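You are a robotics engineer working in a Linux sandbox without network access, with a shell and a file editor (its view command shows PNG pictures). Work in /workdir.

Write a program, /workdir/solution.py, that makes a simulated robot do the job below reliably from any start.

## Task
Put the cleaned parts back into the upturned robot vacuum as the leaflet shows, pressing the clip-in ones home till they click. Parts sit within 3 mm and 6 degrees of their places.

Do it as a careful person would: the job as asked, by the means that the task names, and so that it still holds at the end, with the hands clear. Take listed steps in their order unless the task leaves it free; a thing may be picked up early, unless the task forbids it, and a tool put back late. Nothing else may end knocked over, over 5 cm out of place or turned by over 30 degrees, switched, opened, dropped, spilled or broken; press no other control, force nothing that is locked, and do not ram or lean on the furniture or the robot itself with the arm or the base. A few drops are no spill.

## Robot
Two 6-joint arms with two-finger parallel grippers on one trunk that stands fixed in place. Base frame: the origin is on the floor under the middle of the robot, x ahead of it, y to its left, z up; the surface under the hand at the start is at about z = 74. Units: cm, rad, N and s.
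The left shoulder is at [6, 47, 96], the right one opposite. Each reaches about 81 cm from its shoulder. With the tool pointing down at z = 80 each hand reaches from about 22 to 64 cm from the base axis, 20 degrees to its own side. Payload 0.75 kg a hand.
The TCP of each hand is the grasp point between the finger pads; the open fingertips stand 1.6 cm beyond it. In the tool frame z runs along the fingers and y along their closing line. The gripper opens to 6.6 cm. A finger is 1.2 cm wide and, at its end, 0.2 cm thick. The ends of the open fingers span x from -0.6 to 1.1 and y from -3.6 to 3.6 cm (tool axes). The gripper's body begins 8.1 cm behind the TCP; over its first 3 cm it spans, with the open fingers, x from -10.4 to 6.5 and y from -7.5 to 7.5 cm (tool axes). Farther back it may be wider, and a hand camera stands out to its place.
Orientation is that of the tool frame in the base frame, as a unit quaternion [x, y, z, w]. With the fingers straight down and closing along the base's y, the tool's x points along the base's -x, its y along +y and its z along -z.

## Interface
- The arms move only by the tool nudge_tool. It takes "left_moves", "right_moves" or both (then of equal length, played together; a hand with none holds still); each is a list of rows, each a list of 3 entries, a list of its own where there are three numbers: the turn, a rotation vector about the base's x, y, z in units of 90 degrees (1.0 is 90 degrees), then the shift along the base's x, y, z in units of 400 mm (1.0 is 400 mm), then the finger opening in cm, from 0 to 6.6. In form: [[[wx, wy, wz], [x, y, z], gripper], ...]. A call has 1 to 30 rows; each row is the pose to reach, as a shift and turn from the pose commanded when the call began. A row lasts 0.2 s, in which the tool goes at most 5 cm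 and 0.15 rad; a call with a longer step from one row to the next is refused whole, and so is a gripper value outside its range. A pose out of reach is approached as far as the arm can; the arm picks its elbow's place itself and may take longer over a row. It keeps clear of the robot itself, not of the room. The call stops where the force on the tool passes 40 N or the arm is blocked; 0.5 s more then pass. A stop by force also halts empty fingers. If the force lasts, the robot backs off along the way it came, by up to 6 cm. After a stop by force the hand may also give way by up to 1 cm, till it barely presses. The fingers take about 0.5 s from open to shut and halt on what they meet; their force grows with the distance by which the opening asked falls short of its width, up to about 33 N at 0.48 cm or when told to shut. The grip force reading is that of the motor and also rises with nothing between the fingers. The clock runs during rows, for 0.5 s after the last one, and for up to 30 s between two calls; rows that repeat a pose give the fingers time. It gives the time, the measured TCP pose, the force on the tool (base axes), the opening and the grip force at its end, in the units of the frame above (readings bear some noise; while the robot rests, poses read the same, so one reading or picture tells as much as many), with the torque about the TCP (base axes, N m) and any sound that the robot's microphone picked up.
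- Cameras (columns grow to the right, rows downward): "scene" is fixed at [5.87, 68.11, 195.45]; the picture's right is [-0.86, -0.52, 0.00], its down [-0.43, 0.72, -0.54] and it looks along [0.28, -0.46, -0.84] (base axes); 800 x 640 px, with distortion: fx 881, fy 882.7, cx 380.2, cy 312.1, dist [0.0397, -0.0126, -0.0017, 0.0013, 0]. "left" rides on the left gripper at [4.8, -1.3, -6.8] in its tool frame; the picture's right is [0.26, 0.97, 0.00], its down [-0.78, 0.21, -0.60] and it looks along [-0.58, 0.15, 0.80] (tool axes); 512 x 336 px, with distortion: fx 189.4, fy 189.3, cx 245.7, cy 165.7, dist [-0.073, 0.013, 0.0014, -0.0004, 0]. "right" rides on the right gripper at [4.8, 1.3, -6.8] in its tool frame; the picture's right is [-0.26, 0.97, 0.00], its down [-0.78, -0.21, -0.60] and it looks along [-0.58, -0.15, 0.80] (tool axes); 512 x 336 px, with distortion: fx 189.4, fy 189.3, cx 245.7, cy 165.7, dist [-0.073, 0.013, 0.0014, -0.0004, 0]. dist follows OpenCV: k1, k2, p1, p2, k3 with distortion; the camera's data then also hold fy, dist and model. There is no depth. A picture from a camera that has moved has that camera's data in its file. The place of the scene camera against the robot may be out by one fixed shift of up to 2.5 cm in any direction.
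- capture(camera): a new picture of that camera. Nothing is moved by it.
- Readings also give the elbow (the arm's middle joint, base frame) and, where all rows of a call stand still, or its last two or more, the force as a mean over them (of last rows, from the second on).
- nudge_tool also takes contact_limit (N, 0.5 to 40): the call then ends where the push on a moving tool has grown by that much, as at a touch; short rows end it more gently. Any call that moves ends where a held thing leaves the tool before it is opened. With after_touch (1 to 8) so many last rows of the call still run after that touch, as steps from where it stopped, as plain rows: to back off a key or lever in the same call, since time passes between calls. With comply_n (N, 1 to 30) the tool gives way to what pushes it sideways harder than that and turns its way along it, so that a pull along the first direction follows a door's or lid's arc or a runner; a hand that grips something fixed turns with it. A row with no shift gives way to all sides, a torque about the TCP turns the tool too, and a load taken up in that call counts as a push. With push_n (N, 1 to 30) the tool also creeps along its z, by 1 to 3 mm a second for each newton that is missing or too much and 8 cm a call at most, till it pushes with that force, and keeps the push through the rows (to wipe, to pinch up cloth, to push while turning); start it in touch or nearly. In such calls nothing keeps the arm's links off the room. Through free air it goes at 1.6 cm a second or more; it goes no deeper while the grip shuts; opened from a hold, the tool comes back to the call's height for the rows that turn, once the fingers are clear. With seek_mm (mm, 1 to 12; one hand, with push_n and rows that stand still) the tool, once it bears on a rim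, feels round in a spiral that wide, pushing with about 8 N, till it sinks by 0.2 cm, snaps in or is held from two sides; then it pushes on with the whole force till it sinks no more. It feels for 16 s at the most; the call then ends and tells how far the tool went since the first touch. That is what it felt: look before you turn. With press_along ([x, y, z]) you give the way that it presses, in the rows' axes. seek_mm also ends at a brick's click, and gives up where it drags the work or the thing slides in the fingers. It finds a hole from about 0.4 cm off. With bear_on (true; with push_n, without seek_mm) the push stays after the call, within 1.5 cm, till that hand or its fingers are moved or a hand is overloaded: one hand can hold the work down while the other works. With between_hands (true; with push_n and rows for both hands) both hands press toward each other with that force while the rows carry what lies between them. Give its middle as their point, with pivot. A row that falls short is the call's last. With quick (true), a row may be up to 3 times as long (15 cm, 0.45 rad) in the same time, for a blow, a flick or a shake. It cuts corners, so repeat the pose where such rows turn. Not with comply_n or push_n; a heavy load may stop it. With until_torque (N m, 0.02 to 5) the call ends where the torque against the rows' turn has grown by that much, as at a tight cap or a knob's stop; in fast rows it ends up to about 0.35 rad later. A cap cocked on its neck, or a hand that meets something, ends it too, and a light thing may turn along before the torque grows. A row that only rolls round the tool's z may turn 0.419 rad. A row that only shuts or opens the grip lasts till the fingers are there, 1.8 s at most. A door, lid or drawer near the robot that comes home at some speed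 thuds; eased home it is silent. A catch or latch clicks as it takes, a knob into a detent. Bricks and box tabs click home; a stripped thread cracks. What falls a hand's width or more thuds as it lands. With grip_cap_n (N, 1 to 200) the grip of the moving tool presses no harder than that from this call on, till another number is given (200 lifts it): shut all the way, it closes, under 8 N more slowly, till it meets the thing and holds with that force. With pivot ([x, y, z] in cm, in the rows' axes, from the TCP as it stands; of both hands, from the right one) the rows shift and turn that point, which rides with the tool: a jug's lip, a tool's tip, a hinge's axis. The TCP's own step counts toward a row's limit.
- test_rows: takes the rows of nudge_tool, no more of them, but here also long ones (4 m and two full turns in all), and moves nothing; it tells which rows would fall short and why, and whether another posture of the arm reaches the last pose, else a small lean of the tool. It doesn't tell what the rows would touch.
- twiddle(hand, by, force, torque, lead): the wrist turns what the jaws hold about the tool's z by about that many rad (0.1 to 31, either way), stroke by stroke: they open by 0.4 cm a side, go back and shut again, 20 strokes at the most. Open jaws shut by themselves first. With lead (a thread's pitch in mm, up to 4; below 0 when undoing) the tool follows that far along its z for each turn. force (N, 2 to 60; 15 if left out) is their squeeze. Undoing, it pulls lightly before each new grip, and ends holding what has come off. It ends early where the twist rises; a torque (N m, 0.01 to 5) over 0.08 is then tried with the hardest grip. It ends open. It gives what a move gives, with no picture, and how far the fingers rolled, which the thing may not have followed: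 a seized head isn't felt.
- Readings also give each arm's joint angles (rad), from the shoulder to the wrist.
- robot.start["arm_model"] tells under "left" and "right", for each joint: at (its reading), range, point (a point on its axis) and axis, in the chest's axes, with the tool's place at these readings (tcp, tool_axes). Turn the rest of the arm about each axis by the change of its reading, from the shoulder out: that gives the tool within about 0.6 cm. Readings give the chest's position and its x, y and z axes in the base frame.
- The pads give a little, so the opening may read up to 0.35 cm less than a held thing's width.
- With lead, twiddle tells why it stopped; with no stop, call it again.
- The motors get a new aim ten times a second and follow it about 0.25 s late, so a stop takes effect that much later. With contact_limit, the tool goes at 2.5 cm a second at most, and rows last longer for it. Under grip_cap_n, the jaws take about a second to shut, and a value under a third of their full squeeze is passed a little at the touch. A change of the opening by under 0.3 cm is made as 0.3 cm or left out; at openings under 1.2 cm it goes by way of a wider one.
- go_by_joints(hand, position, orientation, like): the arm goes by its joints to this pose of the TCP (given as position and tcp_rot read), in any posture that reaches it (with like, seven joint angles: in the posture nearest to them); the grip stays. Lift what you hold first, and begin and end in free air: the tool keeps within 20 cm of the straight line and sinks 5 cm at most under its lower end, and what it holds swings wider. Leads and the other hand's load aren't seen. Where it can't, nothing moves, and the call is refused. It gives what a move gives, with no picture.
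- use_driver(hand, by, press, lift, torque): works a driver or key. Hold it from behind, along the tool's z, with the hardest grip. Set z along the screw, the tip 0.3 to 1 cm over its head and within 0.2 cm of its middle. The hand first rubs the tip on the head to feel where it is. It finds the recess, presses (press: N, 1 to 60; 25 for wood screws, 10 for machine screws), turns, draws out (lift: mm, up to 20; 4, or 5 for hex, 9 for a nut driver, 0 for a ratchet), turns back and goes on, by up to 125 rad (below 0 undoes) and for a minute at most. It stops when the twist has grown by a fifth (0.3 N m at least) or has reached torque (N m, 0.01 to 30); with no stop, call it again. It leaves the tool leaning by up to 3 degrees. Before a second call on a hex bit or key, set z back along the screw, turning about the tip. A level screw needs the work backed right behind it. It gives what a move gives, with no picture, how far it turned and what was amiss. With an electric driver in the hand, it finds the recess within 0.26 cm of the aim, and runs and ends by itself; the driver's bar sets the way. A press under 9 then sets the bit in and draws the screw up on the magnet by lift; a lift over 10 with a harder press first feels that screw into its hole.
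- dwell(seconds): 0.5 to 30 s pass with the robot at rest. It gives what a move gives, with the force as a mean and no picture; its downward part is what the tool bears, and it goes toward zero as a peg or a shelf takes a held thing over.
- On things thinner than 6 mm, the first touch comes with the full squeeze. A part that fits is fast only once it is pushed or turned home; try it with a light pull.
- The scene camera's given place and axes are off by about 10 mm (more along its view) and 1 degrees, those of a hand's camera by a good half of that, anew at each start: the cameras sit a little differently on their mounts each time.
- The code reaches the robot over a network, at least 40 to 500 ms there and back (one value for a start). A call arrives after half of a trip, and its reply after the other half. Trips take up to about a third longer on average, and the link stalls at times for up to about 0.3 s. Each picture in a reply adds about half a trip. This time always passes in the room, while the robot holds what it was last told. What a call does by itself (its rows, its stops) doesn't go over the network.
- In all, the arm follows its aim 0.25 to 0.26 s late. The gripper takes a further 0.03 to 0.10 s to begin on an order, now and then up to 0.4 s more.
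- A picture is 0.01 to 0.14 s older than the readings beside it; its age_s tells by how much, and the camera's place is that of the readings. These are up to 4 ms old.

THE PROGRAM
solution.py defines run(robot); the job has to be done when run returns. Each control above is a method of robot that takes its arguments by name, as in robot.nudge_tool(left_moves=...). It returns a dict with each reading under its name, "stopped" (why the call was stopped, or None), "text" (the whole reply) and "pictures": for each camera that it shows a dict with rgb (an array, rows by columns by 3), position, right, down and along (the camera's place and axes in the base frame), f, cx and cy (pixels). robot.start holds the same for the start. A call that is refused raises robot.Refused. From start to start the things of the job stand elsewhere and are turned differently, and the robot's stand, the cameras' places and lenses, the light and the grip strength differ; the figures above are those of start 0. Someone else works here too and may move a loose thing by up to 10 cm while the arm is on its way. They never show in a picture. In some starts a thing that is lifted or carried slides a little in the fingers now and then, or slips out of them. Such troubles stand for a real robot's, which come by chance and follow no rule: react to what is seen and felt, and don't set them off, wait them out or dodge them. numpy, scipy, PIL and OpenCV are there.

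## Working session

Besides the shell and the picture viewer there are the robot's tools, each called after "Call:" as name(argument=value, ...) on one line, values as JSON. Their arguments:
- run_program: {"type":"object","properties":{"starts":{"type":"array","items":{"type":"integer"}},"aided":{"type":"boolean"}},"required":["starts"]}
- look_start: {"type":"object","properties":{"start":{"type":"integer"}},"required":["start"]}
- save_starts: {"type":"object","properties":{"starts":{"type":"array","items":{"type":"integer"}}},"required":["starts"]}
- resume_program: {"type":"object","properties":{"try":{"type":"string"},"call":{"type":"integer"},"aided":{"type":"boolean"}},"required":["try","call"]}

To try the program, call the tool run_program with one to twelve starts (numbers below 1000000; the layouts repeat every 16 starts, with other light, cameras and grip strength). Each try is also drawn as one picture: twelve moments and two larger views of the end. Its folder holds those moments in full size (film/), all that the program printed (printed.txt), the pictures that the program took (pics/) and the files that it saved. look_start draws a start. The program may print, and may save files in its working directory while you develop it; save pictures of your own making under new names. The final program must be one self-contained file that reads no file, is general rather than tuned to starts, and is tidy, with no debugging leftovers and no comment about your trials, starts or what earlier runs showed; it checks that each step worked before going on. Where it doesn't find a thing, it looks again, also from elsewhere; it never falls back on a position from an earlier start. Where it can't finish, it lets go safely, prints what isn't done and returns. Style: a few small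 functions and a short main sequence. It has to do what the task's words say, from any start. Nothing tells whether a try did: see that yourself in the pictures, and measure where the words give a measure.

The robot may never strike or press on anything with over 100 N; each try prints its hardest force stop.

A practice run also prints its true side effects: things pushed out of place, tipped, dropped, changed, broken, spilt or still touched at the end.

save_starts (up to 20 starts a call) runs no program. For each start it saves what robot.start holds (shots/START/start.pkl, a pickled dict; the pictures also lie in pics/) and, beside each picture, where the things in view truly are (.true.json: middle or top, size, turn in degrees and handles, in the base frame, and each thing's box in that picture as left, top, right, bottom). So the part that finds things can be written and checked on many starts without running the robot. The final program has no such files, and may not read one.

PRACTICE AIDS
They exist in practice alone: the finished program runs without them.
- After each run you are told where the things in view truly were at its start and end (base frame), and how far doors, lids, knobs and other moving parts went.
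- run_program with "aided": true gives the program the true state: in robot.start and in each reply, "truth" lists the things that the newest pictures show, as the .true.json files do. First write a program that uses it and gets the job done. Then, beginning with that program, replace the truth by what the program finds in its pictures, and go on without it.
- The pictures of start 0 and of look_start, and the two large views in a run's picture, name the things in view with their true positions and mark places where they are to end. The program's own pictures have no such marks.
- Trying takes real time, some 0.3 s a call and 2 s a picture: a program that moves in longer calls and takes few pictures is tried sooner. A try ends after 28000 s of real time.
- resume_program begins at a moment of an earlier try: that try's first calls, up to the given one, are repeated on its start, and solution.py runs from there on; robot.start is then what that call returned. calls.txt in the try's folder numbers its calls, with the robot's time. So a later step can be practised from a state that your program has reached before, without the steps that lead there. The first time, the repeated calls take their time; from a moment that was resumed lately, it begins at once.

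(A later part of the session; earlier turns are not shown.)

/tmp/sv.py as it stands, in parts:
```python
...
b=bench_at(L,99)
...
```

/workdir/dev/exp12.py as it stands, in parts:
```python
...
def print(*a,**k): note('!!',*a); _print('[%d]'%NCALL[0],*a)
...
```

Call:
run_program(starts=[195,198,202,196,205,199,192,194,200,201,204,207], aided=false)

```text
start 195: the program ran to its end; ended at 1794 s after 1131 calls; force stops 0; side effects: none; picture: runs/037_start195/film.png
truly, at the start (base frame, cm): robot vacuum middle [40.8, -12.5, 77.9], turned -90.0 degrees; battery pack middle [29.5, 9.7, 75.0], turned -57.0 degrees; brush roller middle [23.2, -37.3, 75.4], turned 95.0 degrees; brush roller middle [29.6, -42.2, 75.4], turned -91.0 degrees; foam filter middle [23.6, -49.1, 74.6], turned 78.0 degrees; pleated filter middle [26.7, -60.6, 74.7], turned -123.0 degrees; battery cover middle [39.5, 38.1, 74.5], turned 119.0 degrees; drive wheel unit middle [40.3, 13.3, 75.6], turned 126.0 degrees; drive wheel unit middle [26.3, 22.4, 75.6], turned -131.0 degrees; swivel caster middle [22.0, 7.4, 75.7], turned -42.0 degrees; side brush middle [51.4, 9.1, 74.8], turned -61.0 degrees; side brush middle [53.4, 26.9, 74.8], turned 80.0 degrees; roller guard middle [42.7, -43.7, 75.2], turned -98.0 degrees; dust cassette middle [57.3, -43.4, 76.0], turned 150.0 degrees; cassette lid middle [46.4, -60.3, 74.5], turned -31.0 degrees; leaflet middle [69.8, 17.1, 87.3], turned -89.0 degrees
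truly, at the end (base frame, cm): robot vacuum middle [40.7, -12.7, 77.9], turned -91.0 degrees; brush roller middle [39.5, -12.7, 80.2], turned -91.0 degrees; brush roller middle [42.9, -12.6, 80.2], turned -91.0 degrees; battery cover middle [33.7, -12.6, 80.9], turned -90.0 degrees; drive wheel unit middle [41.3, -1.5, 80.8], turned -91.0 degrees; drive wheel unit middle [41.1, -24.0, 80.7], turned 89.0 degrees; swivel caster middle [28.3, -12.6, 81.3], turned -92.0 degrees; side brush middle [31.0, -21.6, 81.9], turned -91.0 degrees; side brush middle [31.2, -3.6, 81.9], turned 89.0 degrees; roller guard middle [41.2, -12.7, 81.5], turned 90.0 degrees; dust cassette middle [50.0, -12.8, 79.4], turned -91.0 degrees; cassette lid middle [50.0, -12.8, 81.3], turned 90.0 degrees

start 198: the program ran to its end; ended at 1857 s after 1182 calls; force stops 0; side effects: none; picture: runs/037_start198/film.png
truly, at the start (base frame, cm): robot vacuum middle [39.0, 3.4, 77.9], turned -84.0 degrees; battery pack middle [23.6, 41.4, 75.0], turned 85.0 degrees; brush roller middle [23.8, -23.5, 75.4], turned -99.0 degrees; brush roller middle [31.1, -24.2, 75.4], turned -96.0 degrees; foam filter middle [38.7, -43.6, 74.6], turned -73.0 degrees; pleated filter middle [24.0, -37.6, 74.7], turned -5.0 degrees; battery cover middle [49.8, 48.8, 74.5], turned 30.0 degrees; drive wheel unit middle [26.1, 29.1, 75.6], turned -159.0 degrees; drive wheel unit middle [36.4, 27.1, 76.7], turned -62.0 degrees; swivel caster middle [36.5, 36.1, 75.7], turned 13.0 degrees; side brush middle [46.7, 32.6, 74.8], turned -138.0 degrees; side brush middle [56.1, 34.0, 74.8], turned 92.0 degrees; roller guard middle [39.7, -26.6, 75.2], turned -85.0 degrees; dust cassette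 middle [64.7, -14.1, 76.0], turned 39.0 degrees; cassette lid middle [68.3, -28.3, 74.5], turned 77.0 degrees; leaflet middle [69.5, 31.4, 87.3], turned -90.0 degrees
truly, at the end (base frame, cm): robot vacuum middle [39.0, 3.4, 77.9], turned -84.0 degrees; brush roller middle [37.8, 3.2, 80.2], turned -84.0 degrees; brush roller middle [41.0, 3.7, 80.2], turned -84.0 degrees; battery cover middle [32.0, 2.7, 80.9], turned -84.0 degrees; drive wheel unit middle [40.7, -7.8, 80.8], turned 96.0 degrees; drive wheel unit middle [38.3, 14.7, 80.7], turned 96.0 degrees; swivel caster middle [26.7, 2.1, 81.3], turned -84.0 degrees; side brush middle [30.4, -6.6, 81.9], turned -83.0 degrees; side brush middle [28.5, 11.3, 81.9], turned 96.0 degrees; roller guard middle [39.5, 3.5, 81.5], turned 96.0 degrees; dust cassette middle [48.2, 4.4, 79.4], turned -83.0 degrees; cassette lid middle [48.2, 4.4, 81.3], turned 97.0 degrees; leaflet middle [69.5, 31.4, 87.3], turned -90.0 degrees
the fingers met something above the battery pack

start 202: the program ran to its end; ended at 1605 s after 1077 calls; force stops 0; side effects: none; picture: runs/037_start202/film.png
truly, at the start (base frame, cm): robot vacuum middle [40.3, -12.0, 77.9], turned -85.0 degrees; battery pack middle [26.7, 11.1, 75.0], turned -82.0 degrees; brush roller middle [24.2, -50.6, 75.4], turned 70.0 degrees; brush roller middle [31.2, -47.0, 75.4], turned -90.0 degrees; foam filter middle [25.7, -65.9, 74.6], turned 160.0 degrees; pleated filter middle [38.3, -60.2, 74.7], turned -85.0 degrees; battery cover middle [34.8, 21.0, 74.5], turned 162.0 degrees; drive wheel unit middle [49.5, 12.3, 75.6], turned -160.0 degrees; drive wheel unit middle [28.3, 32.4, 75.6], turned -50.0 degrees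; swivel caster middle [41.7, 8.8, 75.7], turned -85.0 degrees; side brush middle [21.6, 11.7, 74.8], turned -90.0 degrees; side brush middle [47.3, 37.7, 74.8], turned -38.0 degrees; roller guard middle [41.6, -43.2, 75.2], turned -114.0 degrees; dust cassette middle [61.9, -44.0, 76.0], turned 39.0 degrees; cassette lid middle [53.0, -60.9, 74.5], turned -164.0 degrees; leaflet middle [69.0, 17.0, 87.3], turned -90.0 degrees
truly, at the end (base frame, cm): robot vacuum middle [40.8, -11.9, 77.9], turned -84.0 degrees; brush roller middle [39.6, -12.0, 80.2], turned -85.0 degrees; brush roller middle [43.0, -11.6, 80.2], turned -85.0 degrees; battery cover middle [33.8, -12.6, 80.9], turned -85.0 degrees; drive wheel unit middle [40.2, -0.5, 80.8], turned -84.0 degrees; drive wheel unit middle [42.4, -23.1, 80.7], turned 95.0 degrees; swivel caster middle [28.5, -13.1, 81.3], turned -83.0 degrees; side brush middle [32.1, -21.8, 81.9], turned -83.0 degrees; side brush middle [30.4, -3.9, 81.9], turned 94.0 degrees; roller guard middle [41.3, -11.8, 81.5], turned 95.0 degrees; dust cassette middle [50.1, -11.0, 79.4], turned -85.0 degrees; cassette lid middle [50.1, -11.0, 81.3], turned -85.0 degrees
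the fingers met something above the wheel unit

start 196: the program ran to its end; ended at 2027 s after 1187 calls; force stops 0; side effects: none; picture: runs/037_start196/film.png
truly, at the start (base frame, cm): robot vacuum middle [51.6, -6.6, 77.9], turned -91.0 degrees; battery pack middle [43.9, 37.4, 75.0], turned 65.0 degrees; brush roller middle [31.8, -25.3, 75.4], turned 85.0 degrees; brush roller middle [43.9, -51.4, 75.4], turned -175.0 degrees; foam filter middle [33.7, -41.1, 74.6], turned 162.0 degrees; pleated filter middle [36.5, -58.2, 74.7], turned -156.0 degrees; battery cover middle [62.6, 29.0, 74.5], turned -150.0 degrees; drive wheel unit middle [51.4, 18.5, 75.6], turned -163.0 degrees; drive wheel unit middle [38.4, 22.1, 75.6], turned 79.0 degrees; swivel caster middle [35.4, 38.9, 75.7], turned 8.0 degrees; side brush middle [60.8, 18.4, 74.8], turned -49.0 degrees; side brush middle [51.6, 37.4, 74.8], turned 86.0 degrees; roller guard middle [44.6, -34.7, 75.2], turned -101.0 degrees; dust cassette middle [76.5, -26.5, 76.0], turned -19.0 degrees; cassette lid middle [64.1, -50.5, 74.5], turned -32.0 degrees
truly, at the end (base frame, cm): robot vacuum middle [49.4, -9.2, 77.9], turned -101.0 degrees; brush roller middle [48.4, -9.0, 80.2], turned -101.0 degrees; brush roller middle [51.4, -9.7, 80.2], turned -101.0 degrees; battery cover middle [42.6, -7.9, 80.9], turned 78.0 degrees; drive wheel unit middle [52.1, 1.7, 80.7], turned 79.0 degrees; drive wheel unit middle [47.7, -20.5, 80.8], turned 79.0 degrees; swivel caster middle [37.3, -6.8, 81.3], turned 77.0 degrees; side brush middle [38.3, -16.2, 81.9], turned -101.0 degrees; side brush middle [41.7, 1.4, 81.9], turned 79.0 degrees; roller guard middle [49.9, -9.3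, 81.5], turned 79.0 degrees; dust cassette middle [58.5, -11.0, 79.4], turned -101.0 degrees; cassette lid middle [58.5, -11.0, 81.3], turned 79.0 degrees

start 205: the program ran to its end; ended at 1634 s after 1176 calls; force stops 0; side effects: none; picture: runs/037_start205/film.png
truly, at the start (base frame, cm): robot vacuum middle [45.5, -10.9, 77.9], turned -90.0 degrees; battery pack middle [50.2, 13.8, 75.0], turned 81.0 degrees; brush roller middle [43.1, -40.6, 75.4], turned 87.0 degrees; brush roller middle [32.1, -42.4, 75.4], turned -81.0 degrees; foam filter middle [31.1, -64.0, 74.6], turned -12.0 degrees; pleated filter middle [39.3, -59.7, 74.7], turned -35.0 degrees; battery cover middle [51.1, 31.5, 74.5], turned -13.0 degrees; drive wheel unit middle [36.9, 11.4, 75.6], turned -85.0 degrees; drive wheel unit middle [27.4, 10.4, 75.6], turned -8.0 degrees; swivel caster middle [24.6, -0.9, 75.7], turned 122.0 degrees; side brush middle [60.2, 23.9, 74.8], turned -97.0 degrees; side brush middle [34.9, 37.5, 74.8], turned -105.0 degrees; roller guard middle [57.2, -47.1, 75.2], turned -176.0 degrees; dust cassette middle [61.6, -35.5, 76.0], turned -170.0 degrees; cassette lid middle [55.6, -58.8, 74.5], turned -35.0 degrees; leaflet middle [74.0, 17.0, 87.3], turned -90.0 degrees
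truly, at the end (base frame, cm): robot vacuum middle [45.7, -10.8, 77.9], turned -89.0 degrees; brush roller middle [44.5, -10.9, 80.2], turned -89.0 degrees; brush roller middle [47.8, -10.8, 80.2], turned -89.0 degrees; battery cover middle [38.7, -11.0, 80.9], turned -89.0 degrees; drive wheel unit middle [45.9, 0.5, 80.7], turned -89.0 degrees; drive wheel unit middle [46.4, -22.2, 80.8], turned -89.0 degrees; swivel caster middle [33.3, -11.1, 81.3], turned 91.0 degrees; side brush middle [36.3, -20.0, 81.9], turned -87.0 degrees; side brush middle [35.9, -2.0, 81.9], turned 91.0 degrees; roller guard middle [46.2, -10.8, 81.5], turned -89.0 degrees; dust cassette middle [55.0, -10.6, 79.4], turned -89.0 degrees; cassette lid middle [55.0, -10.6, 81.3], turned 91.0 degrees

start 199: the program ran to its end; ended at 2077 s after 1177 calls; force stops 0; side effects: none; picture: runs/037_start199/film.png
truly, at the start (base frame, cm): robot vacuum middle [45.1, -7.0, 77.9], turned -90.0 degrees; battery pack middle [52.4, 26.0, 75.0], turned 15.0 degrees; brush roller middle [28.9, -37.0, 75.4], turned 90.0 degrees; brush roller middle [34.5, -33.5, 75.4], turned -95.0 degrees; foam filter middle [44.7, -53.7, 74.6], turned 50.0 degrees; pleated filter middle [55.2, -54.0, 74.7], turned 168.0 degrees; battery cover middle [42.0, 40.6, 74.5], turned 10.0 degrees; drive wheel unit middle [40.5, 13.2, 76.7], turned -64.0 degrees; drive wheel unit middle [42.5, 22.2, 75.6], turned -1.0 degrees; swivel caster middle [34.6, 29.9, 75.7], turned -131.0 degrees; side brush middle [55.1, 18.3, 74.8], turned -22.0 degrees; side brush middle [52.7, 37.3, 74.8], turned 51.0 degrees; roller guard middle [46.2, -39.0, 75.2], turned -98.0 degrees; dust cassette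 middle [69.7, -24.8, 76.0], turned -68.0 degrees; cassette lid middle [68.5, -47.2, 74.5], turned -62.0 degrees; leaflet middle [73.3, 18.8, 87.3], turned -94.0 degrees
truly, at the end (base frame, cm): robot vacuum middle [44.9, -7.1, 77.9], turned -90.0 degrees; brush roller middle [43.8, -7.1, 80.2], turned -90.0 degrees; brush roller middle [47.0, -7.1, 80.2], turned -91.0 degrees; battery cover middle [37.9, -7.0, 80.9], turned 89.0 degrees; drive wheel unit middle [45.5, 4.2, 80.7], turned 90.0 degrees; drive wheel unit middle [45.4, -18.4, 80.7], turned -90.0 degrees; swivel caster middle [32.5, -7.0, 81.3], turned 90.0 degrees; side brush middle [35.4, 2.0, 81.9], turned -91.0 degrees; side brush middle [35.3, -16.0, 81.9], turned -91.0 degrees; roller guard middle [45.4, -7.1, 81.5], turned -90.0 degrees; dust cassette middle [54.2, -7.1, 79.4], turned -90.0 degrees; cassette lid middle [54.2, -7.1, 81.3], turned 90.0 degrees
the foam filter has tipped in the fingers
the cassette lid does not go into its place

start 192: the program ran to its end; ended at 1757 s after 1211 calls; force stops 0; side effects: none; picture: runs/037_start192/film.png
truly, at the start (base frame, cm): robot vacuum middle [42.3, -1.5, 77.9], turned -87.0 degrees; battery pack middle [31.6, 22.7, 75.0], turned -61.0 degrees; brush roller middle [31.4, -32.2, 75.4], turned -92.0 degrees; brush roller middle [37.0, -26.5, 75.4], turned -90.0 degrees; foam filter middle [67.3, -42.0, 74.6], turned 9.0 degrees; pleated filter middle [31.6, -52.1, 74.7], turned -48.0 degrees; battery cover middle [49.2, 39.7, 74.5], turned -89.0 degrees; drive wheel unit middle [52.5, 19.6, 76.7], turned -85.0 degrees; drive wheel unit middle [41.8, 22.1, 75.6], turned 86.0 degrees; swivel caster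 middle [39.1, 34.2, 75.7], turned 125.0 degrees; side brush middle [57.6, 28.0, 74.8], turned 88.0 degrees; side brush middle [55.7, 40.5, 74.8], turned -92.0 degrees; roller guard middle [49.2, -28.8, 75.2], turned -79.0 degrees; dust cassette middle [72.2, -25.0, 76.0], turned 137.0 degrees; cassette lid middle [45.6, -49.5, 74.5], turned 121.0 degrees
truly, at the end (base frame, cm): robot vacuum middle [42.3, -1.3, 77.9], turned -87.0 degrees; brush roller middle [41.3, -1.4, 80.2], turned -87.0 degrees; brush roller middle [44.5, -1.1, 80.2], turned -87.0 degrees; battery cover middle [35.4, -1.7, 80.9], turned 93.0 degrees; drive wheel unit middle [42.2, 10.0, 80.8], turned 93.0 degrees; drive wheel unit middle [43.5, -12.6, 80.8], turned 93.0 degrees; swivel caster middle [30.0, -2.0, 81.3], turned 94.0 degrees; side brush middle [32.2, 7.1, 81.9], turned -88.0 degrees; side brush middle [33.3, -10.9, 81.9], turned -85.0 degrees; roller guard middle [42.8, -1.3, 81.5], turned -87.0 degrees; dust cassette middle [51.6, -0.8, 79.4], turned -87.0 degrees; cassette lid middle [51.6, -0.8, 81.3], turned 93.0 degrees
a part is no longer in the fingers
a part is no longer in the fingers
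the side brush is not in its bay
the side brush has turned on its stub

start 194: the program ran to its end; ended at 2538 s after 1478 calls; force stops 0; side effects: none; picture: runs/037_start194/film.png
truly, at the start (base frame, cm): robot vacuum middle [45.1, 3.0, 77.9], turned -90.0 degrees; battery pack middle [31.4, 45.4, 75.0], turned 106.0 degrees; brush roller middle [33.7, -30.8, 75.4], turned 111.0 degrees; brush roller middle [26.7, -4.6, 75.4], turned -90.0 degrees; foam filter middle [31.6, -44.2, 74.6], turned -115.0 degrees; pleated filter middle [35.8, -18.8, 74.7], turned -26.0 degrees; battery cover middle [46.1, 48.0, 74.5], turned 136.0 degrees; drive wheel unit middle [38.1, 22.9, 75.6], turned -94.0 degrees; drive wheel unit middle [38.1, 33.8, 75.6], turned 28.0 degrees; swivel caster middle [29.2, 26.2, 75.7], turned -122.0 degrees; side brush middle [58.2, 37.6, 74.8], turned 87.0 degrees; side brush middle [56.3, 26.7, 74.8], turned -149.0 degrees; roller guard middle [45.0, -22.7, 75.2], turned -91.0 degrees; dust cassette middle [63.1, -20.5, 76.0], turned 26.0 degrees; cassette lid middle [60.9, -37.3, 74.5], turned 143.0 degrees
truly, at the end (base frame, cm): robot vacuum middle [44.1, 0.3, 77.9], turned -97.0 degrees; brush roller middle [42.9, 0.5, 80.2], turned -97.0 degrees; brush roller middle [46.3, 0.2, 80.2], turned -97.0 degrees; battery cover middle [37.1, 1.1, 80.9], turned -97.0 degrees; drive wheel unit middle [45.8, 11.5, 80.8], turned 83.0 degrees; drive wheel unit middle [43.3, -11.0, 80.7], turned 83.0 degrees; swivel caster middle [31.8, 1.8, 81.3], turned -98.0 degrees; side brush middle [35.6, 10.4, 81.9], turned -96.0 degrees; roller guard middle [44.6, 0.3, 81.5], turned -97.0 degrees; dust cassette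 middle [53.3, -0.8, 79.4], turned -97.0 degrees; cassette lid middle [53.3, -0.8, 81.3], turned -97.0 degrees
the red roller does not go into its place

start 200: the program ran to its end; ended at 1960 s after 1164 calls; force stops 0; side effects: none; picture: runs/037_start200/film.png
truly, at the start (base frame, cm): robot vacuum middle [37.7, -6.6, 77.9], turned -88.0 degrees; battery pack middle [31.3, 15.5, 75.0], turned 50.0 degrees; brush roller middle [31.9, -26.3, 75.4], turned 5.0 degrees; brush roller middle [67.1, -25.9, 75.4], turned 94.0 degrees; foam filter middle [43.7, -27.1, 74.6], turned -96.0 degrees; pleated filter middle [35.3, -56.3, 74.7], turned -97.0 degrees; battery cover middle [38.1, 43.3, 74.5], turned 84.0 degrees; drive wheel unit middle [26.4, 39.6, 75.6], turned -101.0 degrees; drive wheel unit middle [43.1, 18.3, 75.6], turned -91.0 degrees; swivel caster middle [34.5, 28.3, 75.7], turned -134.0 degrees; side brush middle [52.6, 26.2, 74.8], turned 63.0 degrees; side brush middle [52.6, 37.4, 74.8], turned -107.0 degrees; roller guard middle [28.9, -39.3, 75.2], turned 170.0 degrees; dust cassette middle [52.0, -34.3, 76.0], turned -94.0 degrees; cassette lid middle [51.0, -46.7, 74.5], turned -171.0 degrees; leaflet middle [68.6, 24.1, 87.3], turned -91.0 degrees
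truly, at the end (base frame, cm): robot vacuum middle [38.1, -6.6, 77.9], turned -87.0 degrees; brush roller middle [37.0, -6.7, 80.2], turned -87.0 degrees; brush roller middle [40.3, -6.5, 80.2], turned -87.0 degrees; battery cover middle [31.1, -6.9, 80.9], turned -87.0 degrees; drive wheel unit middle [38.1, 4.8, 80.7], turned 93.0 degrees; drive wheel unit middle [39.1, -17.9, 80.7], turned 93.0 degrees; swivel caster middle [25.7, -7.1, 81.3], turned 91.0 degrees; side brush middle [28.1, 2.0, 81.9], turned -88.0 degrees; side brush middle [28.9, -16.0, 81.9], turned -88.0 degrees; roller guard middle [38.6, -6.6, 81.5], turned 92.0 degrees; dust cassette middle [47.4, -6.2, 79.4], turned -87.0 degrees; cassette lid middle [47.4, -6.2, 81.3], turned -88.0 degrees
a part is no longer in the fingers

start 201: the program ran to its end; ended at 1936 s after 1214 calls; force stops 0; side effects: none; picture: runs/037_start201/film.png
truly, at the start (base frame, cm): robot vacuum middle [50.4, -7.6, 77.9], turned -90.0 degrees; battery pack middle [53.5, 24.0, 75.0], turned 128.0 degrees; brush roller middle [31.4, -26.4, 75.4], turned -91.0 degrees; brush roller middle [38.5, -32.1, 75.4], turned -97.0 degrees; foam filter middle [36.7, -44.8, 74.6], turned -177.0 degrees; pleated filter middle [38.7, -59.9, 74.7], turned -75.0 degrees; battery cover middle [46.1, 35.9, 74.5], turned 118.0 degrees; drive wheel unit middle [62.3, 40.2, 75.6], turned 83.0 degrees; drive wheel unit middle [37.5, 28.8, 75.6], turned 177.0 degrees; swivel caster middle [38.8, 21.2, 75.7], turned 10.0 degrees; side brush middle [58.8, 14.8, 74.8], turned 172.0 degrees; side brush middle [60.5, 28.3, 74.8], turned 94.0 degrees; roller guard middle [68.5, -32.3, 75.2], turned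 -163.0 degrees; dust cassette middle [49.8, -54.4, 76.0], turned 13.0 degrees; cassette lid middle [62.0, -44.4, 74.5], turned 16.0 degrees
truly, at the end (base frame, cm): robot vacuum middle [48.7, -10.0, 77.9], turned -99.0 degrees; brush roller middle [47.5, -9.9, 80.2], turned -98.0 degrees; brush roller middle [50.8, -10.3, 80.2], turned -99.0 degrees; battery cover middle [41.7, -9.0, 80.9], turned -99.0 degrees; drive wheel unit middle [50.8, 1.1, 80.7], turned -99.0 degrees; drive wheel unit middle [47.5, -21.3, 80.8], turned 81.0 degrees; swivel caster middle [36.4, -8.2, 81.3], turned -98.0 degrees; side brush middle [40.5, 0.3, 81.9], turned 82.0 degrees; side brush middle [37.8, -17.5, 81.9], turned 81.0 degrees; roller guard middle [49.1, -10.1, 81.5], turned -99.0 degrees; dust cassette middle [57.8, -11.4, 79.4], turned -99.0 degrees; cassette lid middle [57.8, -11.4, 81.3], turned 82.0 degrees

start 204: the program ran to its end; ended at 1752 s after 1174 calls; force stops 0; side effects: none; picture: runs/037_start204/film.png
truly, at the start (base frame, cm): robot vacuum middle [48.5, -10.4, 77.9], turned -90.0 degrees; battery pack middle [35.8, 9.8, 75.0], turned 11.0 degrees; brush roller middle [32.7, -40.5, 75.4], turned -87.0 degrees; brush roller middle [39.3, -43.3, 75.4], turned -91.0 degrees; foam filter middle [45.5, -56.7, 74.6], turned -83.0 degrees; pleated filter middle [42.3, -66.7, 74.7], turned 74.0 degrees; battery cover middle [36.1, 23.2, 74.5], turned -163.0 degrees; drive wheel unit middle [47.2, 35.1, 75.6], turned 112.0 degrees; drive wheel unit middle [51.3, 11.3, 75.6], turned -48.0 degrees; swivel caster middle [54.3, 24.9, 75.7], turned 4.0 degrees; side brush middle [62.9, 15.0, 74.8], turned -170.0 degrees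; side brush middle [61.3, 22.9, 74.8], turned 125.0 degrees; roller guard middle [49.2, -40.1, 75.2], turned -72.0 degrees; dust cassette middle [60.3, -35.6, 76.0], turned -85.0 degrees; cassette lid middle [71.9, -58.5, 74.5], turned 62.0 degrees
truly, at the end (base frame, cm): robot vacuum middle [48.5, -10.2, 77.9], turned -89.0 degrees; brush roller middle [47.4, -10.2, 80.2], turned -89.0 degrees; brush roller middle [50.6, -10.2, 80.2], turned -89.0 degrees; battery cover middle [41.5, -10.2, 80.9], turned -89.0 degrees; drive wheel unit middle [48.9, 1.1, 80.7], turned 91.0 degrees; drive wheel unit middle [49.1, -21.5, 80.8], turned -89.0 degrees; swivel caster middle [36.1, -10.3, 81.3], turned -89.0 degrees; side brush middle [39.0, -19.3, 81.9], turned -89.0 degrees; side brush middle [38.8, -1.3, 81.9], turned 90.0 degrees; roller guard middle [49.0, -10.2, 81.5], turned -89.0 degrees; dust cassette middle [57.8, -10.1, 79.4], turned -89.0 degrees; cassette lid middle [57.8, -10.1, 81.3], turned 91.0 degrees

start 207: the program ran to its end; ended at 1727 s after 1177 calls; force stops 0; side effects: none; picture: runs/037_start207/film.png
truly, at the start (base frame, cm): robot vacuum middle [49.6, 2.6, 77.9], turned -91.0 degrees; battery pack middle [37.1, 28.4, 75.0], turned 106.0 degrees; brush roller middle [32.8, -23.8, 75.4], turned -96.0 degrees; brush roller middle [41.0, -24.4, 75.4], turned -107.0 degrees; foam filter middle [38.3, -42.6, 74.6], turned -13.0 degrees; pleated filter middle [53.3, -45.6, 74.7], turned 78.0 degrees; battery cover middle [38.5, 40.2, 74.5], turned 94.0 degrees; drive wheel unit middle [52.8, 24.1, 75.6], turned -112.0 degrees; drive wheel unit middle [48.3, 41.5, 75.6], turned 87.0 degrees; swivel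 caster middle [49.3, 48.3, 75.7], turned -158.0 degrees; side brush middle [58.6, 33.9, 74.8], turned -21.0 degrees; side brush middle [59.1, 52.4, 74.8], turned 62.0 degrees; roller guard middle [56.0, -24.0, 75.2], turned -97.0 degrees; dust cassette middle [68.7, -39.0, 76.0], turned 172.0 degrees; cassette lid middle [71.3, -24.6, 74.5], turned 75.0 degrees
truly, at the end (base frame, cm): robot vacuum middle [47.7, -0.3, 77.9], turned -101.0 degrees; brush roller middle [46.6, -0.1, 80.2], turned -101.0 degrees; brush roller middle [49.8, -0.7, 80.2], turned -101.0 degrees; battery cover middle [40.8, 1.0, 80.9], turned -101.0 degrees; drive wheel unit middle [46.1, -11.5, 80.7], turned 79.0 degrees; drive wheel unit middle [50.3, 10.7, 80.8], turned -101.0 degrees; swivel caster middle [35.5, 2.0, 81.3], turned 79.0 degrees; side brush middle [36.6, -7.4, 81.9], turned -100.0 degrees; side brush middle [40.0, 10.3, 81.9], turned -100.0 degrees; roller guard middle [48.2, -0.4, 81.5], turned -101.0 degrees; dust cassette middle [56.8, -2.1, 79.4], turned -101.0 degrees; cassette lid middle [56.8, -2.1, 81.3], turned 79.0 degrees
```

```bash
cd /workdir; cat dev/judge.py; ls runs/037_start194 runs/037_start194/film; cat dev/ends.py
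```

```text
import re,sys,numpy as np
SEAT={'brush roller':[(0,2.11,80.2),(0,-1.15,80.2)],'battery cover':[(0,-7.01,80.9)],'drive wheel unit':[(11.3,.48,80.7),(-11.3,.48,80.7)],'swivel caster':[(0,-12.4,81.25)],
'side brush':[(9.02,-9.69,81.85),(-9.02,-9.69,81.85)],'roller guard':[(0,.48,81.45)],'dust cassette':[(0,9.28,79.45)],'cassette lid':[(0,9.28,81.3)],'battery pack':[(0,-7.01,79.2)]}
for line in sys.stdin:
    it=[(n.strip(),np.array(eval(c)),float(a)) for n,c,a in re.findall(r'([a-z ]+) middle (\[[^\]]*\]), turned (-?[\d.]+)',line)]
    if not it: continue
    v=[i for i in it if i[0]=='robot vacuum'][0]; a=np.radians(v[2]); R=np.array([[np.cos(a),np.sin(a)],[-np.sin(a),np.cos(a)]]); out=[]
    for n,c,y in it:
        if n in SEAT:
            p=np.r_[R@(c-v[1])[:2],c[2]]; d=min((p-s for s in SEAT[n]),key=np.linalg.norm); t=(y-v[2]+90)%180-90
            out.append((np.linalg.norm(d[:2]),abs(d[2]),0 if 'caster' in n else abs(t),n))
        elif n not in('robot vacuum','leaflet'): out.append((99,99,99,n))
    print(line[:4],len(out),'parts; worst xy %.2f (%s) z %.2f (%s) turn %.0f (%s)'%sum(((lambda m:(m[k],m[3]))(max(out,key=lambda o:o[k])) for k in range(3)),()))
runs/037_start194:
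calls.txt
film
film.png
pics
printed.txt
solution.py

runs/037_start194/film:
00_0s.png
01_51s.png
02_130s.png
03_216s.png
04_416s.png
05_642s.png
06_882s.png
07_1086s.png
08_1488s.png
09_1831s.png
10_2371s.png
11_2538s.png
import sys,glob,cv2,numpy as np
ims=[]
for d in sorted(glob.glob('/workdir/runs/%s_*'%sys.argv[1])):
    f=sorted(glob.glob(d+'/film/*.png')); row=[]
    for k in (-1,):
        im=cv2.imread(f[k]); im=cv2.resize(im[60:400,180:620],(528,408)); cv2.putText(im,d.split('_')[-1],(5,20),0,.7,(0,0,255),2); ims.append(im)
while len(ims)%3: ims.append(ims[0]*0)
cv2.imwrite('/workdir/pics/a.png',np.vstack([np.hstack(ims[i:i+3]) for i in range(0,len(ims),3)]))
```

View /workdir/runs/037_start194/film.png

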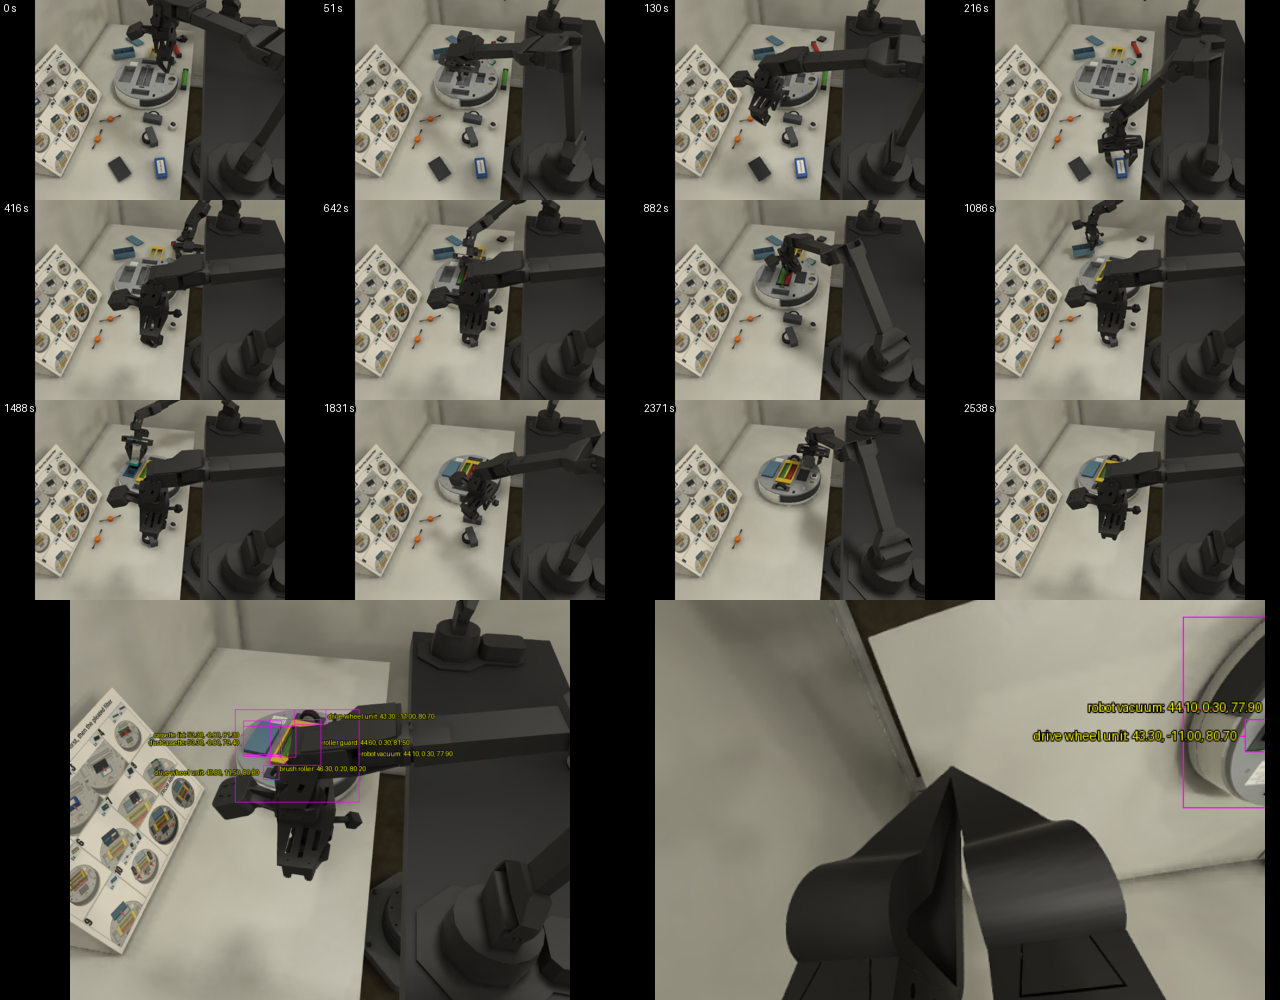

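```bash
cd /workdir; python3 dev/judge.py <<'E'
195: robot vacuum middle [40.7, -12.7, 77.9], turned -91.0 degrees; brush roller middle [39.5, -12.7, 80.2], turned -91.0 degrees; brush roller middle [42.9, -12.6, 80.2], turned -91.0 degrees; battery cover middle [33.7, -12.6, 80.9], turned -90.0 degrees; drive wheel unit middle [41.3, -1.5, 80.8], turned -91.0 degrees; drive wheel unit middle [41.1, -24.0, 80.7], turned 89.0 degrees; swivel caster middle [28.3, -12.6, 81.3], turned -92.0 degrees; side brush middle [31.0, -21.6, 81.9], turned -91.0 degrees; side brush middle [31.2, -3.6, 81.9], turned 89.0 degrees; roller guard middle [41.2, -12.7, 81.5], turned 90.0 degrees; dust cassette middle [50.0, -12.8, 79.4], turned -91.0 degrees; cassette lid middle [50.0, -12.8, 81.3], turned 90.0 degrees
198: robot vacuum middle [39.0, 3.4, 77.9], turned -84.0 degrees; brush roller middle [37.8, 3.2, 80.2], turned -84.0 degrees; brush roller middle [41.0, 3.7, 80.2], turned -84.0 degrees; battery cover middle [32.0, 2.7, 80.9], turned -84.0 degrees; drive wheel unit middle [40.7, -7.8, 80.8], turned 96.0 degrees; drive wheel unit middle [38.3, 14.7, 80.7], turned 96.0 degrees; swivel caster middle [26.7, 2.1, 81.3], turned -84.0 degrees; side brush middle [30.4, -6.6, 81.9], turned -83.0 degrees; side brush middle [28.5, 11.3, 81.9], turned 96.0 degrees; roller guard middle [39.5, 3.5, 81.5], turned 96.0 degrees; dust cassette middle [48.2, 4.4, 79.4], turned -83.0 degrees; cassette lid middle [48.2, 4.4, 81.3], turned 97.0 degrees; leaflet middle [69.5, 31.4, 87.3], turned -90.0 degrees
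202: robot vacuum middle [40.8, -11.9, 77.9], turned -84.0 degrees; brush roller middle [39.6, -12.0, 80.2], turned -85.0 degrees; brush roller middle [43.0, -11.6, 80.2], turned -85.0 degrees; battery cover middle [33.8, -12.6, 80.9], turned -85.0 degrees; drive wheel unit middle [40.2, -0.5, 80.8], turned -84.0 degrees; drive wheel unit middle [42.4, -23.1, 80.7], turned 95.0 degrees; swivel caster middle [28.5, -13.1, 81.3], turned -83.0 degrees; side brush middle [32.1, -21.8, 81.9], turned -83.0 degrees; side brush middle [30.4, -3.9, 81.9], turned 94.0 degrees; roller guard middle [41.3, -11.8, 81.5], turned 95.0 degrees; dust cassette middle [50.1, -11.0, 79.4], turned -85.0 degrees; cassette lid middle [50.1, -11.0, 81.3], turned -85.0 degrees
196: robot vacuum middle [49.4, -9.2, 77.9], turned -101.0 degrees; brush roller middle [48.4, -9.0, 80.2], turned -101.0 degrees; brush roller middle [51.4, -9.7, 80.2], turned -101.0 degrees; battery cover middle [42.6, -7.9, 80.9], turned 78.0 degrees; drive wheel unit middle [52.1, 1.7, 80.7], turned 79.0 degrees; drive wheel unit middle [47.7, -20.5, 80.8], turned 79.0 degrees; swivel caster middle [37.3, -6.8, 81.3], turned 77.0 degrees; side brush middle [38.3, -16.2, 81.9], turned -101.0 degrees; side brush middle [41.7, 1.4, 81.9], turned 79.0 degrees; roller guard middle [49.9, -9.3, 81.5], turned 79.0 degrees; dust cassette middle [58.5, -11.0, 79.4], turned -101.0 degrees; cassette lid middle [58.5, -11.0, 81.3], turned 79.0 degrees
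205: robot vacuum middle [45.7, -10.8, 77.9], turned -89.0 degrees; brush roller middle [44.5, -10.9, 80.2], turned -89.0 degrees; brush roller middle [47.8, -10.8, 80.2], turned -89.0 degrees; battery cover middle [38.7, -11.0, 80.9], turned -89.0 degrees; drive wheel unit middle [45.9, 0.5, 80.7], turned -89.0 degrees; drive wheel unit middle [46.4, -22.2, 80.8], turned -89.0 degrees; swivel caster middle [33.3, -11.1, 81.3], turned 91.0 degrees; side brush middle [36.3, -20.0, 81.9], turned -87.0 degrees; side brush middle [35.9, -2.0, 81.9], turned 91.0 degrees; roller guard middle [46.2, -10.8, 81.5], turned -89.0 degrees; dust cassette middle [55.0, -10.6, 79.4], turned -89.0 degrees; cassette lid middle [55.0, -10.6, 81.3], turned 91.0 degrees
199: robot vacuum middle [44.9, -7.1, 77.9], turned -90.0 degrees; brush roller middle [43.8, -7.1, 80.2], turned -90.0 degrees; brush roller middle [47.0, -7.1, 80.2], turned -91.0 degrees; battery cover middle [37.9, -7.0, 80.9], turned 89.0 degrees; drive wheel unit middle [45.5, 4.2, 80.7], turned 90.0 degrees; drive wheel unit middle [45.4, -18.4, 80.7], turned -90.0 degrees; swivel caster middle [32.5, -7.0, 81.3], turned 90.0 degrees; side brush middle [35.4, 2.0, 81.9], turned -91.0 degrees; side brush middle [35.3, -16.0, 81.9], turned -91.0 degrees; roller guard middle [45.4, -7.1, 81.5], turned -90.0 degrees; dust cassette middle [54.2, -7.1, 79.4], turned -90.0 degrees; cassette lid middle [54.2, -7.1, 81.3], turned 90.0 degrees
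192: robot vacuum middle [42.3, -1.3, 77.9], turned -87.0 degrees; brush roller middle [41.3, -1.4, 80.2], turned -87.0 degrees; brush roller middle [44.5, -1.1, 80.2], turned -87.0 degrees; battery cover middle [35.4, -1.7, 80.9], turned 93.0 degrees; drive wheel unit middle [42.2, 10.0, 80.8], turned 93.0 degrees; drive wheel unit middle [43.5, -12.6, 80.8], turned 93.0 degrees; swivel caster middle [30.0, -2.0, 81.3], turned 94.0 degrees; side brush middle [32.2, 7.1, 81.9], turned -88.0 degrees; side brush middle [33.3, -10.9, 81.9], turned -85.0 degrees; roller guard middle [42.8, -1.3, 81.5], turned -87.0 degrees; dust cassette middle [51.6, -0.8, 79.4], turned -87.0 degrees; cassette lid middle [51.6, -0.8, 81.3], turned 93.0 degrees
194: robot vacuum middle [44.1, 0.3, 77.9], turned -97.0 degrees; brush roller middle [42.9, 0.5, 80.2], turned -97.0 degrees; brush roller middle [46.3, 0.2, 80.2], turned -97.0 degrees; battery cover middle [37.1, 1.1, 80.9], turned -97.0 degrees; drive wheel unit middle [45.8, 11.5, 80.8], turned 83.0 degrees; drive wheel unit middle [43.3, -11.0, 80.7], turned 83.0 degrees; swivel caster middle [31.8, 1.8, 81.3], turned -98.0 degrees; side brush middle [35.6, 10.4, 81.9], turned -96.0 degrees; roller guard middle [44.6, 0.3, 81.5], turned -97.0 degrees; dust cassette middle [53.3, -0.8, 79.4], turned -97.0 degrees; cassette lid middle [53.3, -0.8, 81.3], turned -97.0 degrees
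200: robot vacuum middle [38.1, -6.6, 77.9], turned -87.0 degrees; brush roller middle [37.0, -6.7, 80.2], turned -87.0 degrees; brush roller middle [40.3, -6.5, 80.2], turned -87.0 degrees; battery cover middle [31.1, -6.9, 80.9], turned -87.0 degrees; drive wheel unit middle [38.1, 4.8, 80.7], turned 93.0 degrees; drive wheel unit middle [39.1, -17.9, 80.7], turned 93.0 degrees; swivel caster middle [25.7, -7.1, 81.3], turned 91.0 degrees; side brush middle [28.1, 2.0, 81.9], turned -88.0 degrees; side brush middle [28.9, -16.0, 81.9], turned -88.0 degrees; roller guard middle [38.6, -6.6, 81.5], turned 92.0 degrees; dust cassette middle [47.4, -6.2, 79.4], turned -87.0 degrees; cassette lid middle [47.4, -6.2, 81.3], turned -88.0 degrees
201: robot vacuum middle [48.7, -10.0, 77.9], turned -99.0 degrees; brush roller middle [47.5, -9.9, 80.2], turned -98.0 degrees; brush roller middle [50.8, -10.3, 80.2], turned -99.0 degrees; battery cover middle [41.7, -9.0, 80.9], turned -99.0 degrees; drive wheel unit middle [50.8, 1.1, 80.7], turned -99.0 degrees; drive wheel unit middle [47.5, -21.3, 80.8], turned 81.0 degrees; swivel caster middle [36.4, -8.2, 81.3], turned -98.0 degrees; side brush middle [40.5, 0.3, 81.9], turned 82.0 degrees; side brush middle [37.8, -17.5, 81.9], turned 81.0 degrees; roller guard middle [49.1, -10.1, 81.5], turned -99.0 degrees; dust cassette middle [57.8, -11.4, 79.4], turned -99.0 degrees; cassette lid middle [57.8, -11.4, 81.3], turned 82.0 degrees
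204: robot vacuum middle [48.5, -10.2, 77.9], turned -89.0 degrees; brush roller middle [47.4, -10.2, 80.2], turned -89.0 degrees; brush roller middle [50.6, -10.2, 80.2], turned -89.0 degrees; battery cover middle [41.5, -10.2, 80.9], turned -89.0 degrees; drive wheel unit middle [48.9, 1.1, 80.7], turned 91.0 degrees; drive wheel unit middle [49.1, -21.5, 80.8], turned -89.0 degrees; swivel caster middle [36.1, -10.3, 81.3], turned -89.0 degrees; side brush middle [39.0, -19.3, 81.9], turned -89.0 degrees; side brush middle [38.8, -1.3, 81.9], turned 90.0 degrees; roller guard middle [49.0, -10.2, 81.5], turned -89.0 degrees; dust cassette middle [57.8, -10.1, 79.4], turned -89.0 degrees; cassette lid middle [57.8, -10.1, 81.3], turned 91.0 degrees
207: robot vacuum middle [47.7, -0.3, 77.9], turned -101.0 degrees; brush roller middle [46.6, -0.1, 80.2], turned -101.0 degrees; brush roller middle [49.8, -0.7, 80.2], turned -101.0 degrees; battery cover middle [40.8, 1.0, 80.9], turned -101.0 degrees; drive wheel unit middle [46.1, -11.5, 80.7], turned 79.0 degrees; drive wheel unit middle [50.3, 10.7, 80.8], turned -101.0 degrees; swivel caster middle [35.5, 2.0, 81.3], turned 79.0 degrees; side brush middle [36.6, -7.4, 81.9], turned -100.0 degrees; side brush middle [40.0, 10.3, 81.9], turned -100.0 degrees; roller guard middle [48.2, -0.4, 81.5], turned -101.0 degrees; dust cassette middle [56.8, -2.1, 79.4], turned -101.0 degrees; cassette lid middle [56.8, -2.1, 81.3], turned 79.0 degrees
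E
ls runs/037_start194/pics | tail -30; tail -5 runs/037_start194/calls.txt | cut -c1-300; for d in runs/037_*; do echo $d $(grep -ci click $d/calls.txt) $(grep -ci thud $d/calls.txt); done
```

```text
195: 11 parts; worst xy 0.16 (brush roller) z 0.10 (drive wheel unit) turn 1 (battery cover)
198: 11 parts; worst xy 0.13 (brush roller) z 0.10 (drive wheel unit) turn 1 (side brush)
202: 11 parts; worst xy 0.18 (side brush) z 0.10 (drive wheel unit) turn 2 (side brush)
196: 11 parts; worst xy 0.14 (side brush) z 0.10 (drive wheel unit) turn 1 (battery cover)
205: 11 parts; worst xy 0.13 (side brush) z 0.10 (drive wheel unit) turn 2 (side brush)
199: 11 parts; worst xy 0.21 (side brush) z 0.05 (side brush) turn 1 (brush roller)
192: 11 parts; worst xy 0.22 (side brush) z 0.10 (drive wheel unit) turn 2 (side brush)
194: 10 parts; worst xy 0.19 (brush roller) z 0.10 (drive wheel unit) turn 1 (side brush)
200: 11 parts; worst xy 0.18 (side brush) z 0.05 (side brush) turn 1 (side brush)
201: 11 parts; worst xy 0.15 (swivel caster) z 0.10 (drive wheel unit) turn 1 (brush roller)
204: 11 parts; worst xy 0.15 (side brush) z 0.10 (drive wheel unit) turn 1 (side brush)
207: 11 parts; worst xy 0.16 (side brush) z 0.10 (drive wheel unit) turn 1 (side brush)
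842_right.json
842_right.png
844_right.json
844_right.png
858_right.json
858_right.png
861_right.json
861_right.png
882_right.json
882_right.png
885_right.json
885_right.png
898_right.json
898_right.png
900_right.json
900_right.png
924_right.json
924_right.png
947_right.json
947_right.png
950_right.json
950_right.png
965_right.json
965_right.png
968_right.json
968_right.png
981_right.json
981_right.png
983_right.json
983_right.png
1474 2527.3 s nudge_tool
1475 2529.7 s nudge_tool
1476 2531.4 s nudge_tool
1477 2536.3 s nudge_tool
1478 2537.6 s nudge_tool
runs/037_start192 0 0
runs/037_start194 0 0
runs/037_start195 0 0
runs/037_start196 0 0
runs/037_start198 0 0
runs/037_start199 0 0
runs/037_start200 0 0
runs/037_start201 0 0
runs/037_start202 0 0
runs/037_start204 0 0
runs/037_start205 0 0
runs/037_start207 0 0
```

```bash
cd /workdir; ls runs/037_start194/pics/*.png | xargs -n1 basename | sort -n | tail -14; python3 - <<'E'
import glob,cv2,numpy as np,os
fs=sorted(glob.glob('/workdir/runs/037_start194/pics/*.png'),key=lambda f:int(os.path.basename(f).split('_')[0]))[-9:]
ims=[]
for f in fs:
    im=cv2.resize(cv2.imread(f),(512,336)); cv2.putText(im,os.path.basename(f),(5,20),0,.6,(0,0,255),2); ims.append(im)
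cv2.imwrite('pics/a.png',np.vstack([np.hstack(ims[i:i+3]) for i in range(0,9,3)]))
im=cv2.imread('runs/037_start194/film/10_2371s.png'); print(im.shape)
im2=cv2.imread('runs/037_start194/film/11_2538s.png')
cv2.imwrite('pics/b.png',np.hstack([cv2.resize(i[130:370,240:540],None,fx=2.5,fy=2.5,interpolation=cv2.INTER_CUBIC) for i in (im,im2)]))
E
cat dev/hidden.py
```

```text
1364_left.png
1395_left.png
1420_left.png
1423_left.png
1439_left.png
1443_left.png
1461_left.png
1468_left.png
1493_left.png
1496_left.png
1509_left.png
1513_left.png
1525_left.png
1531_left.png
(400, 640, 3)
# hidden.py RUN : for each try, the last close pictures of the battery and of the pleated filter
from lib import *
import json,re
def pics(d):
    for f in sorted(glob.glob(d+'/pics/*.json'),key=lambda f:int(os.path.basename(f).split('_')[0])):
        if 'scene' in f or 'true' in f: continue
        j=json.load(open(f)); j['rgb']=cv2.imread(f[:-4]+'png')[:,:,::-1]; yield int(os.path.basename(f).split('_')[0]),j
if __name__=='__main__':
    rows={BLUE:[],TEAL:[]}; lab=[]
    for d in sorted(glob.glob('/workdir/runs/%s_*'%sys.argv[1])):
        last={}; P=list(pics(d)); white=np.percentile([table_white(j['rgb']) for _,j in P[:25]],65,axis=0)
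        for n,j in P:
            if j['position'][2]>95: continue
            rgb=j['rgb'][40:240,140:380]/white
            for tone in rows:
                m=likeness(np.float32(rgb),TONES[tone],0.8)[0]>0.6
                if m.sum()>(500 if tone==BLUE else 250) and (tone==TEAL or n<330): last[tone]=(n,j['rgb'])
        for tone in rows: rows[tone].append(last.get(tone,(0,P[0][1]['rgb'])))
        lab.append(d.split('start')[-1])
    for tone,name in ((BLUE,'a'),(TEAL,'b')):
        sheet([im[:280,60:460] for n,im in rows[tone]],4,name,scale=1.2,labels=['%s n%d'%(l,n) for l,(n,_) in zip(lab,rows[tone])],gamma=.75)
```

View /workdir/pics/a.png

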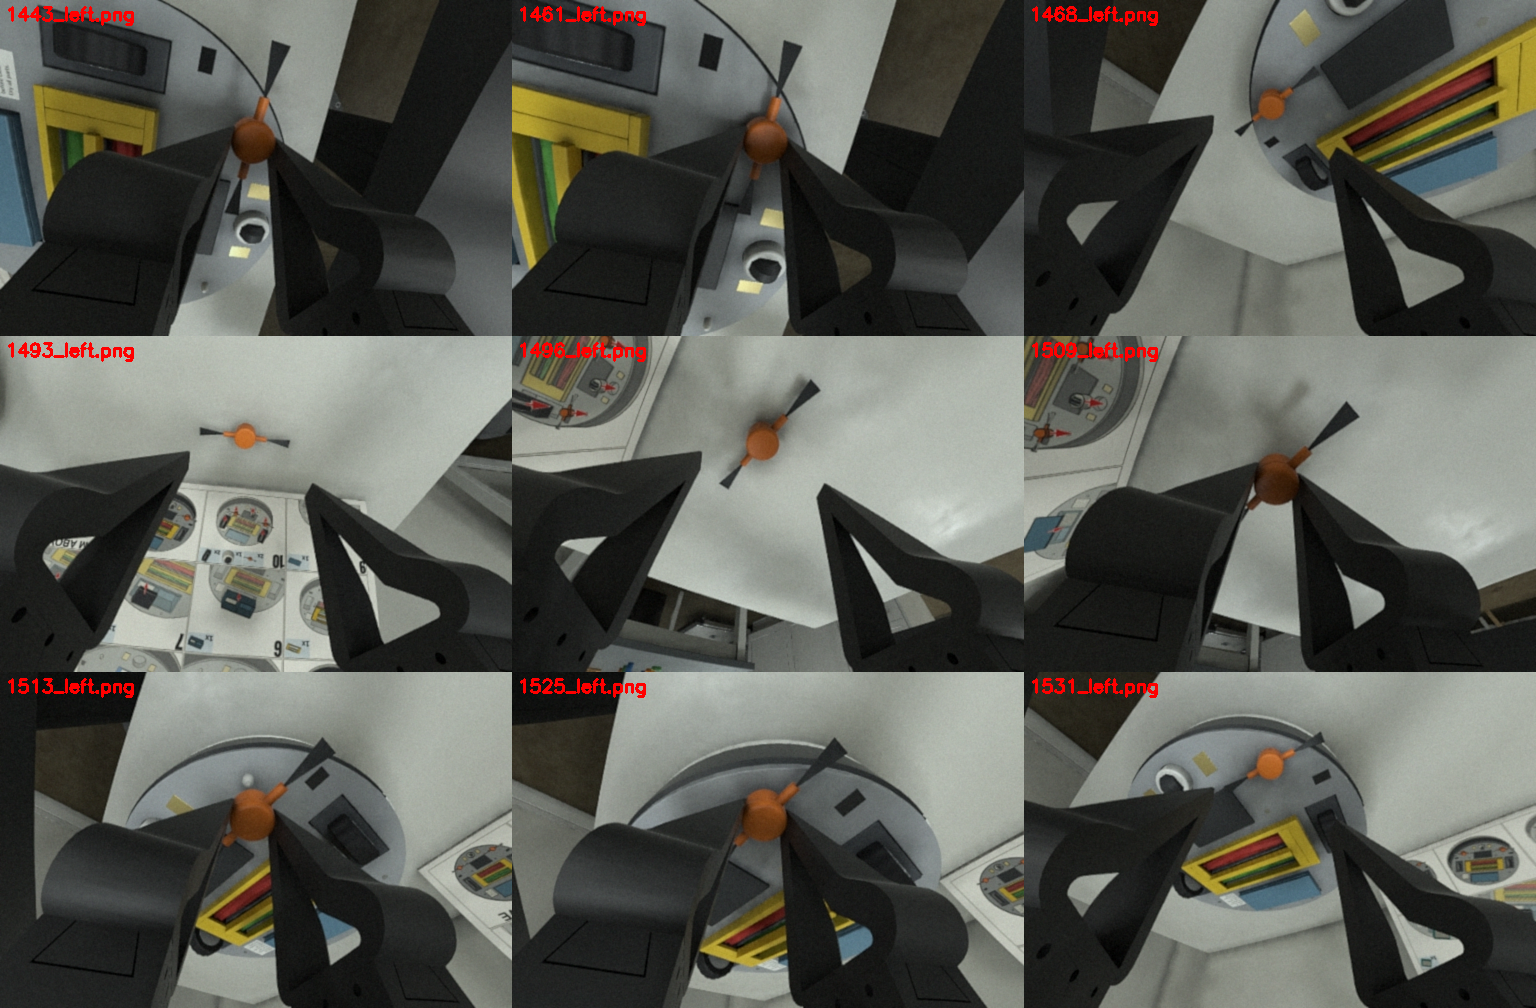

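```bash
cd /workdir/dev; python3 hidden.py 037; cd ..; for d in runs/037_*; do echo "== $d"; cat $d/printed.txt; cmp $d/solution.py solution.py; done
```

```text
== runs/037_start192
a part is no longer in the fingers
a part is no longer in the fingers
the side brush is not in its bay
the side brush has turned on its stub
== runs/037_start194
the red roller does not go into its place
== runs/037_start195
== runs/037_start196
== runs/037_start198
the fingers met something above the battery pack
== runs/037_start199
the foam filter has tipped in the fingers
the cassette lid does not go into its place
== runs/037_start200
a part is no longer in the fingers
== runs/037_start201
== runs/037_start202
the fingers met something above the wheel unit
== runs/037_start204
== runs/037_start205
== runs/037_start207
```

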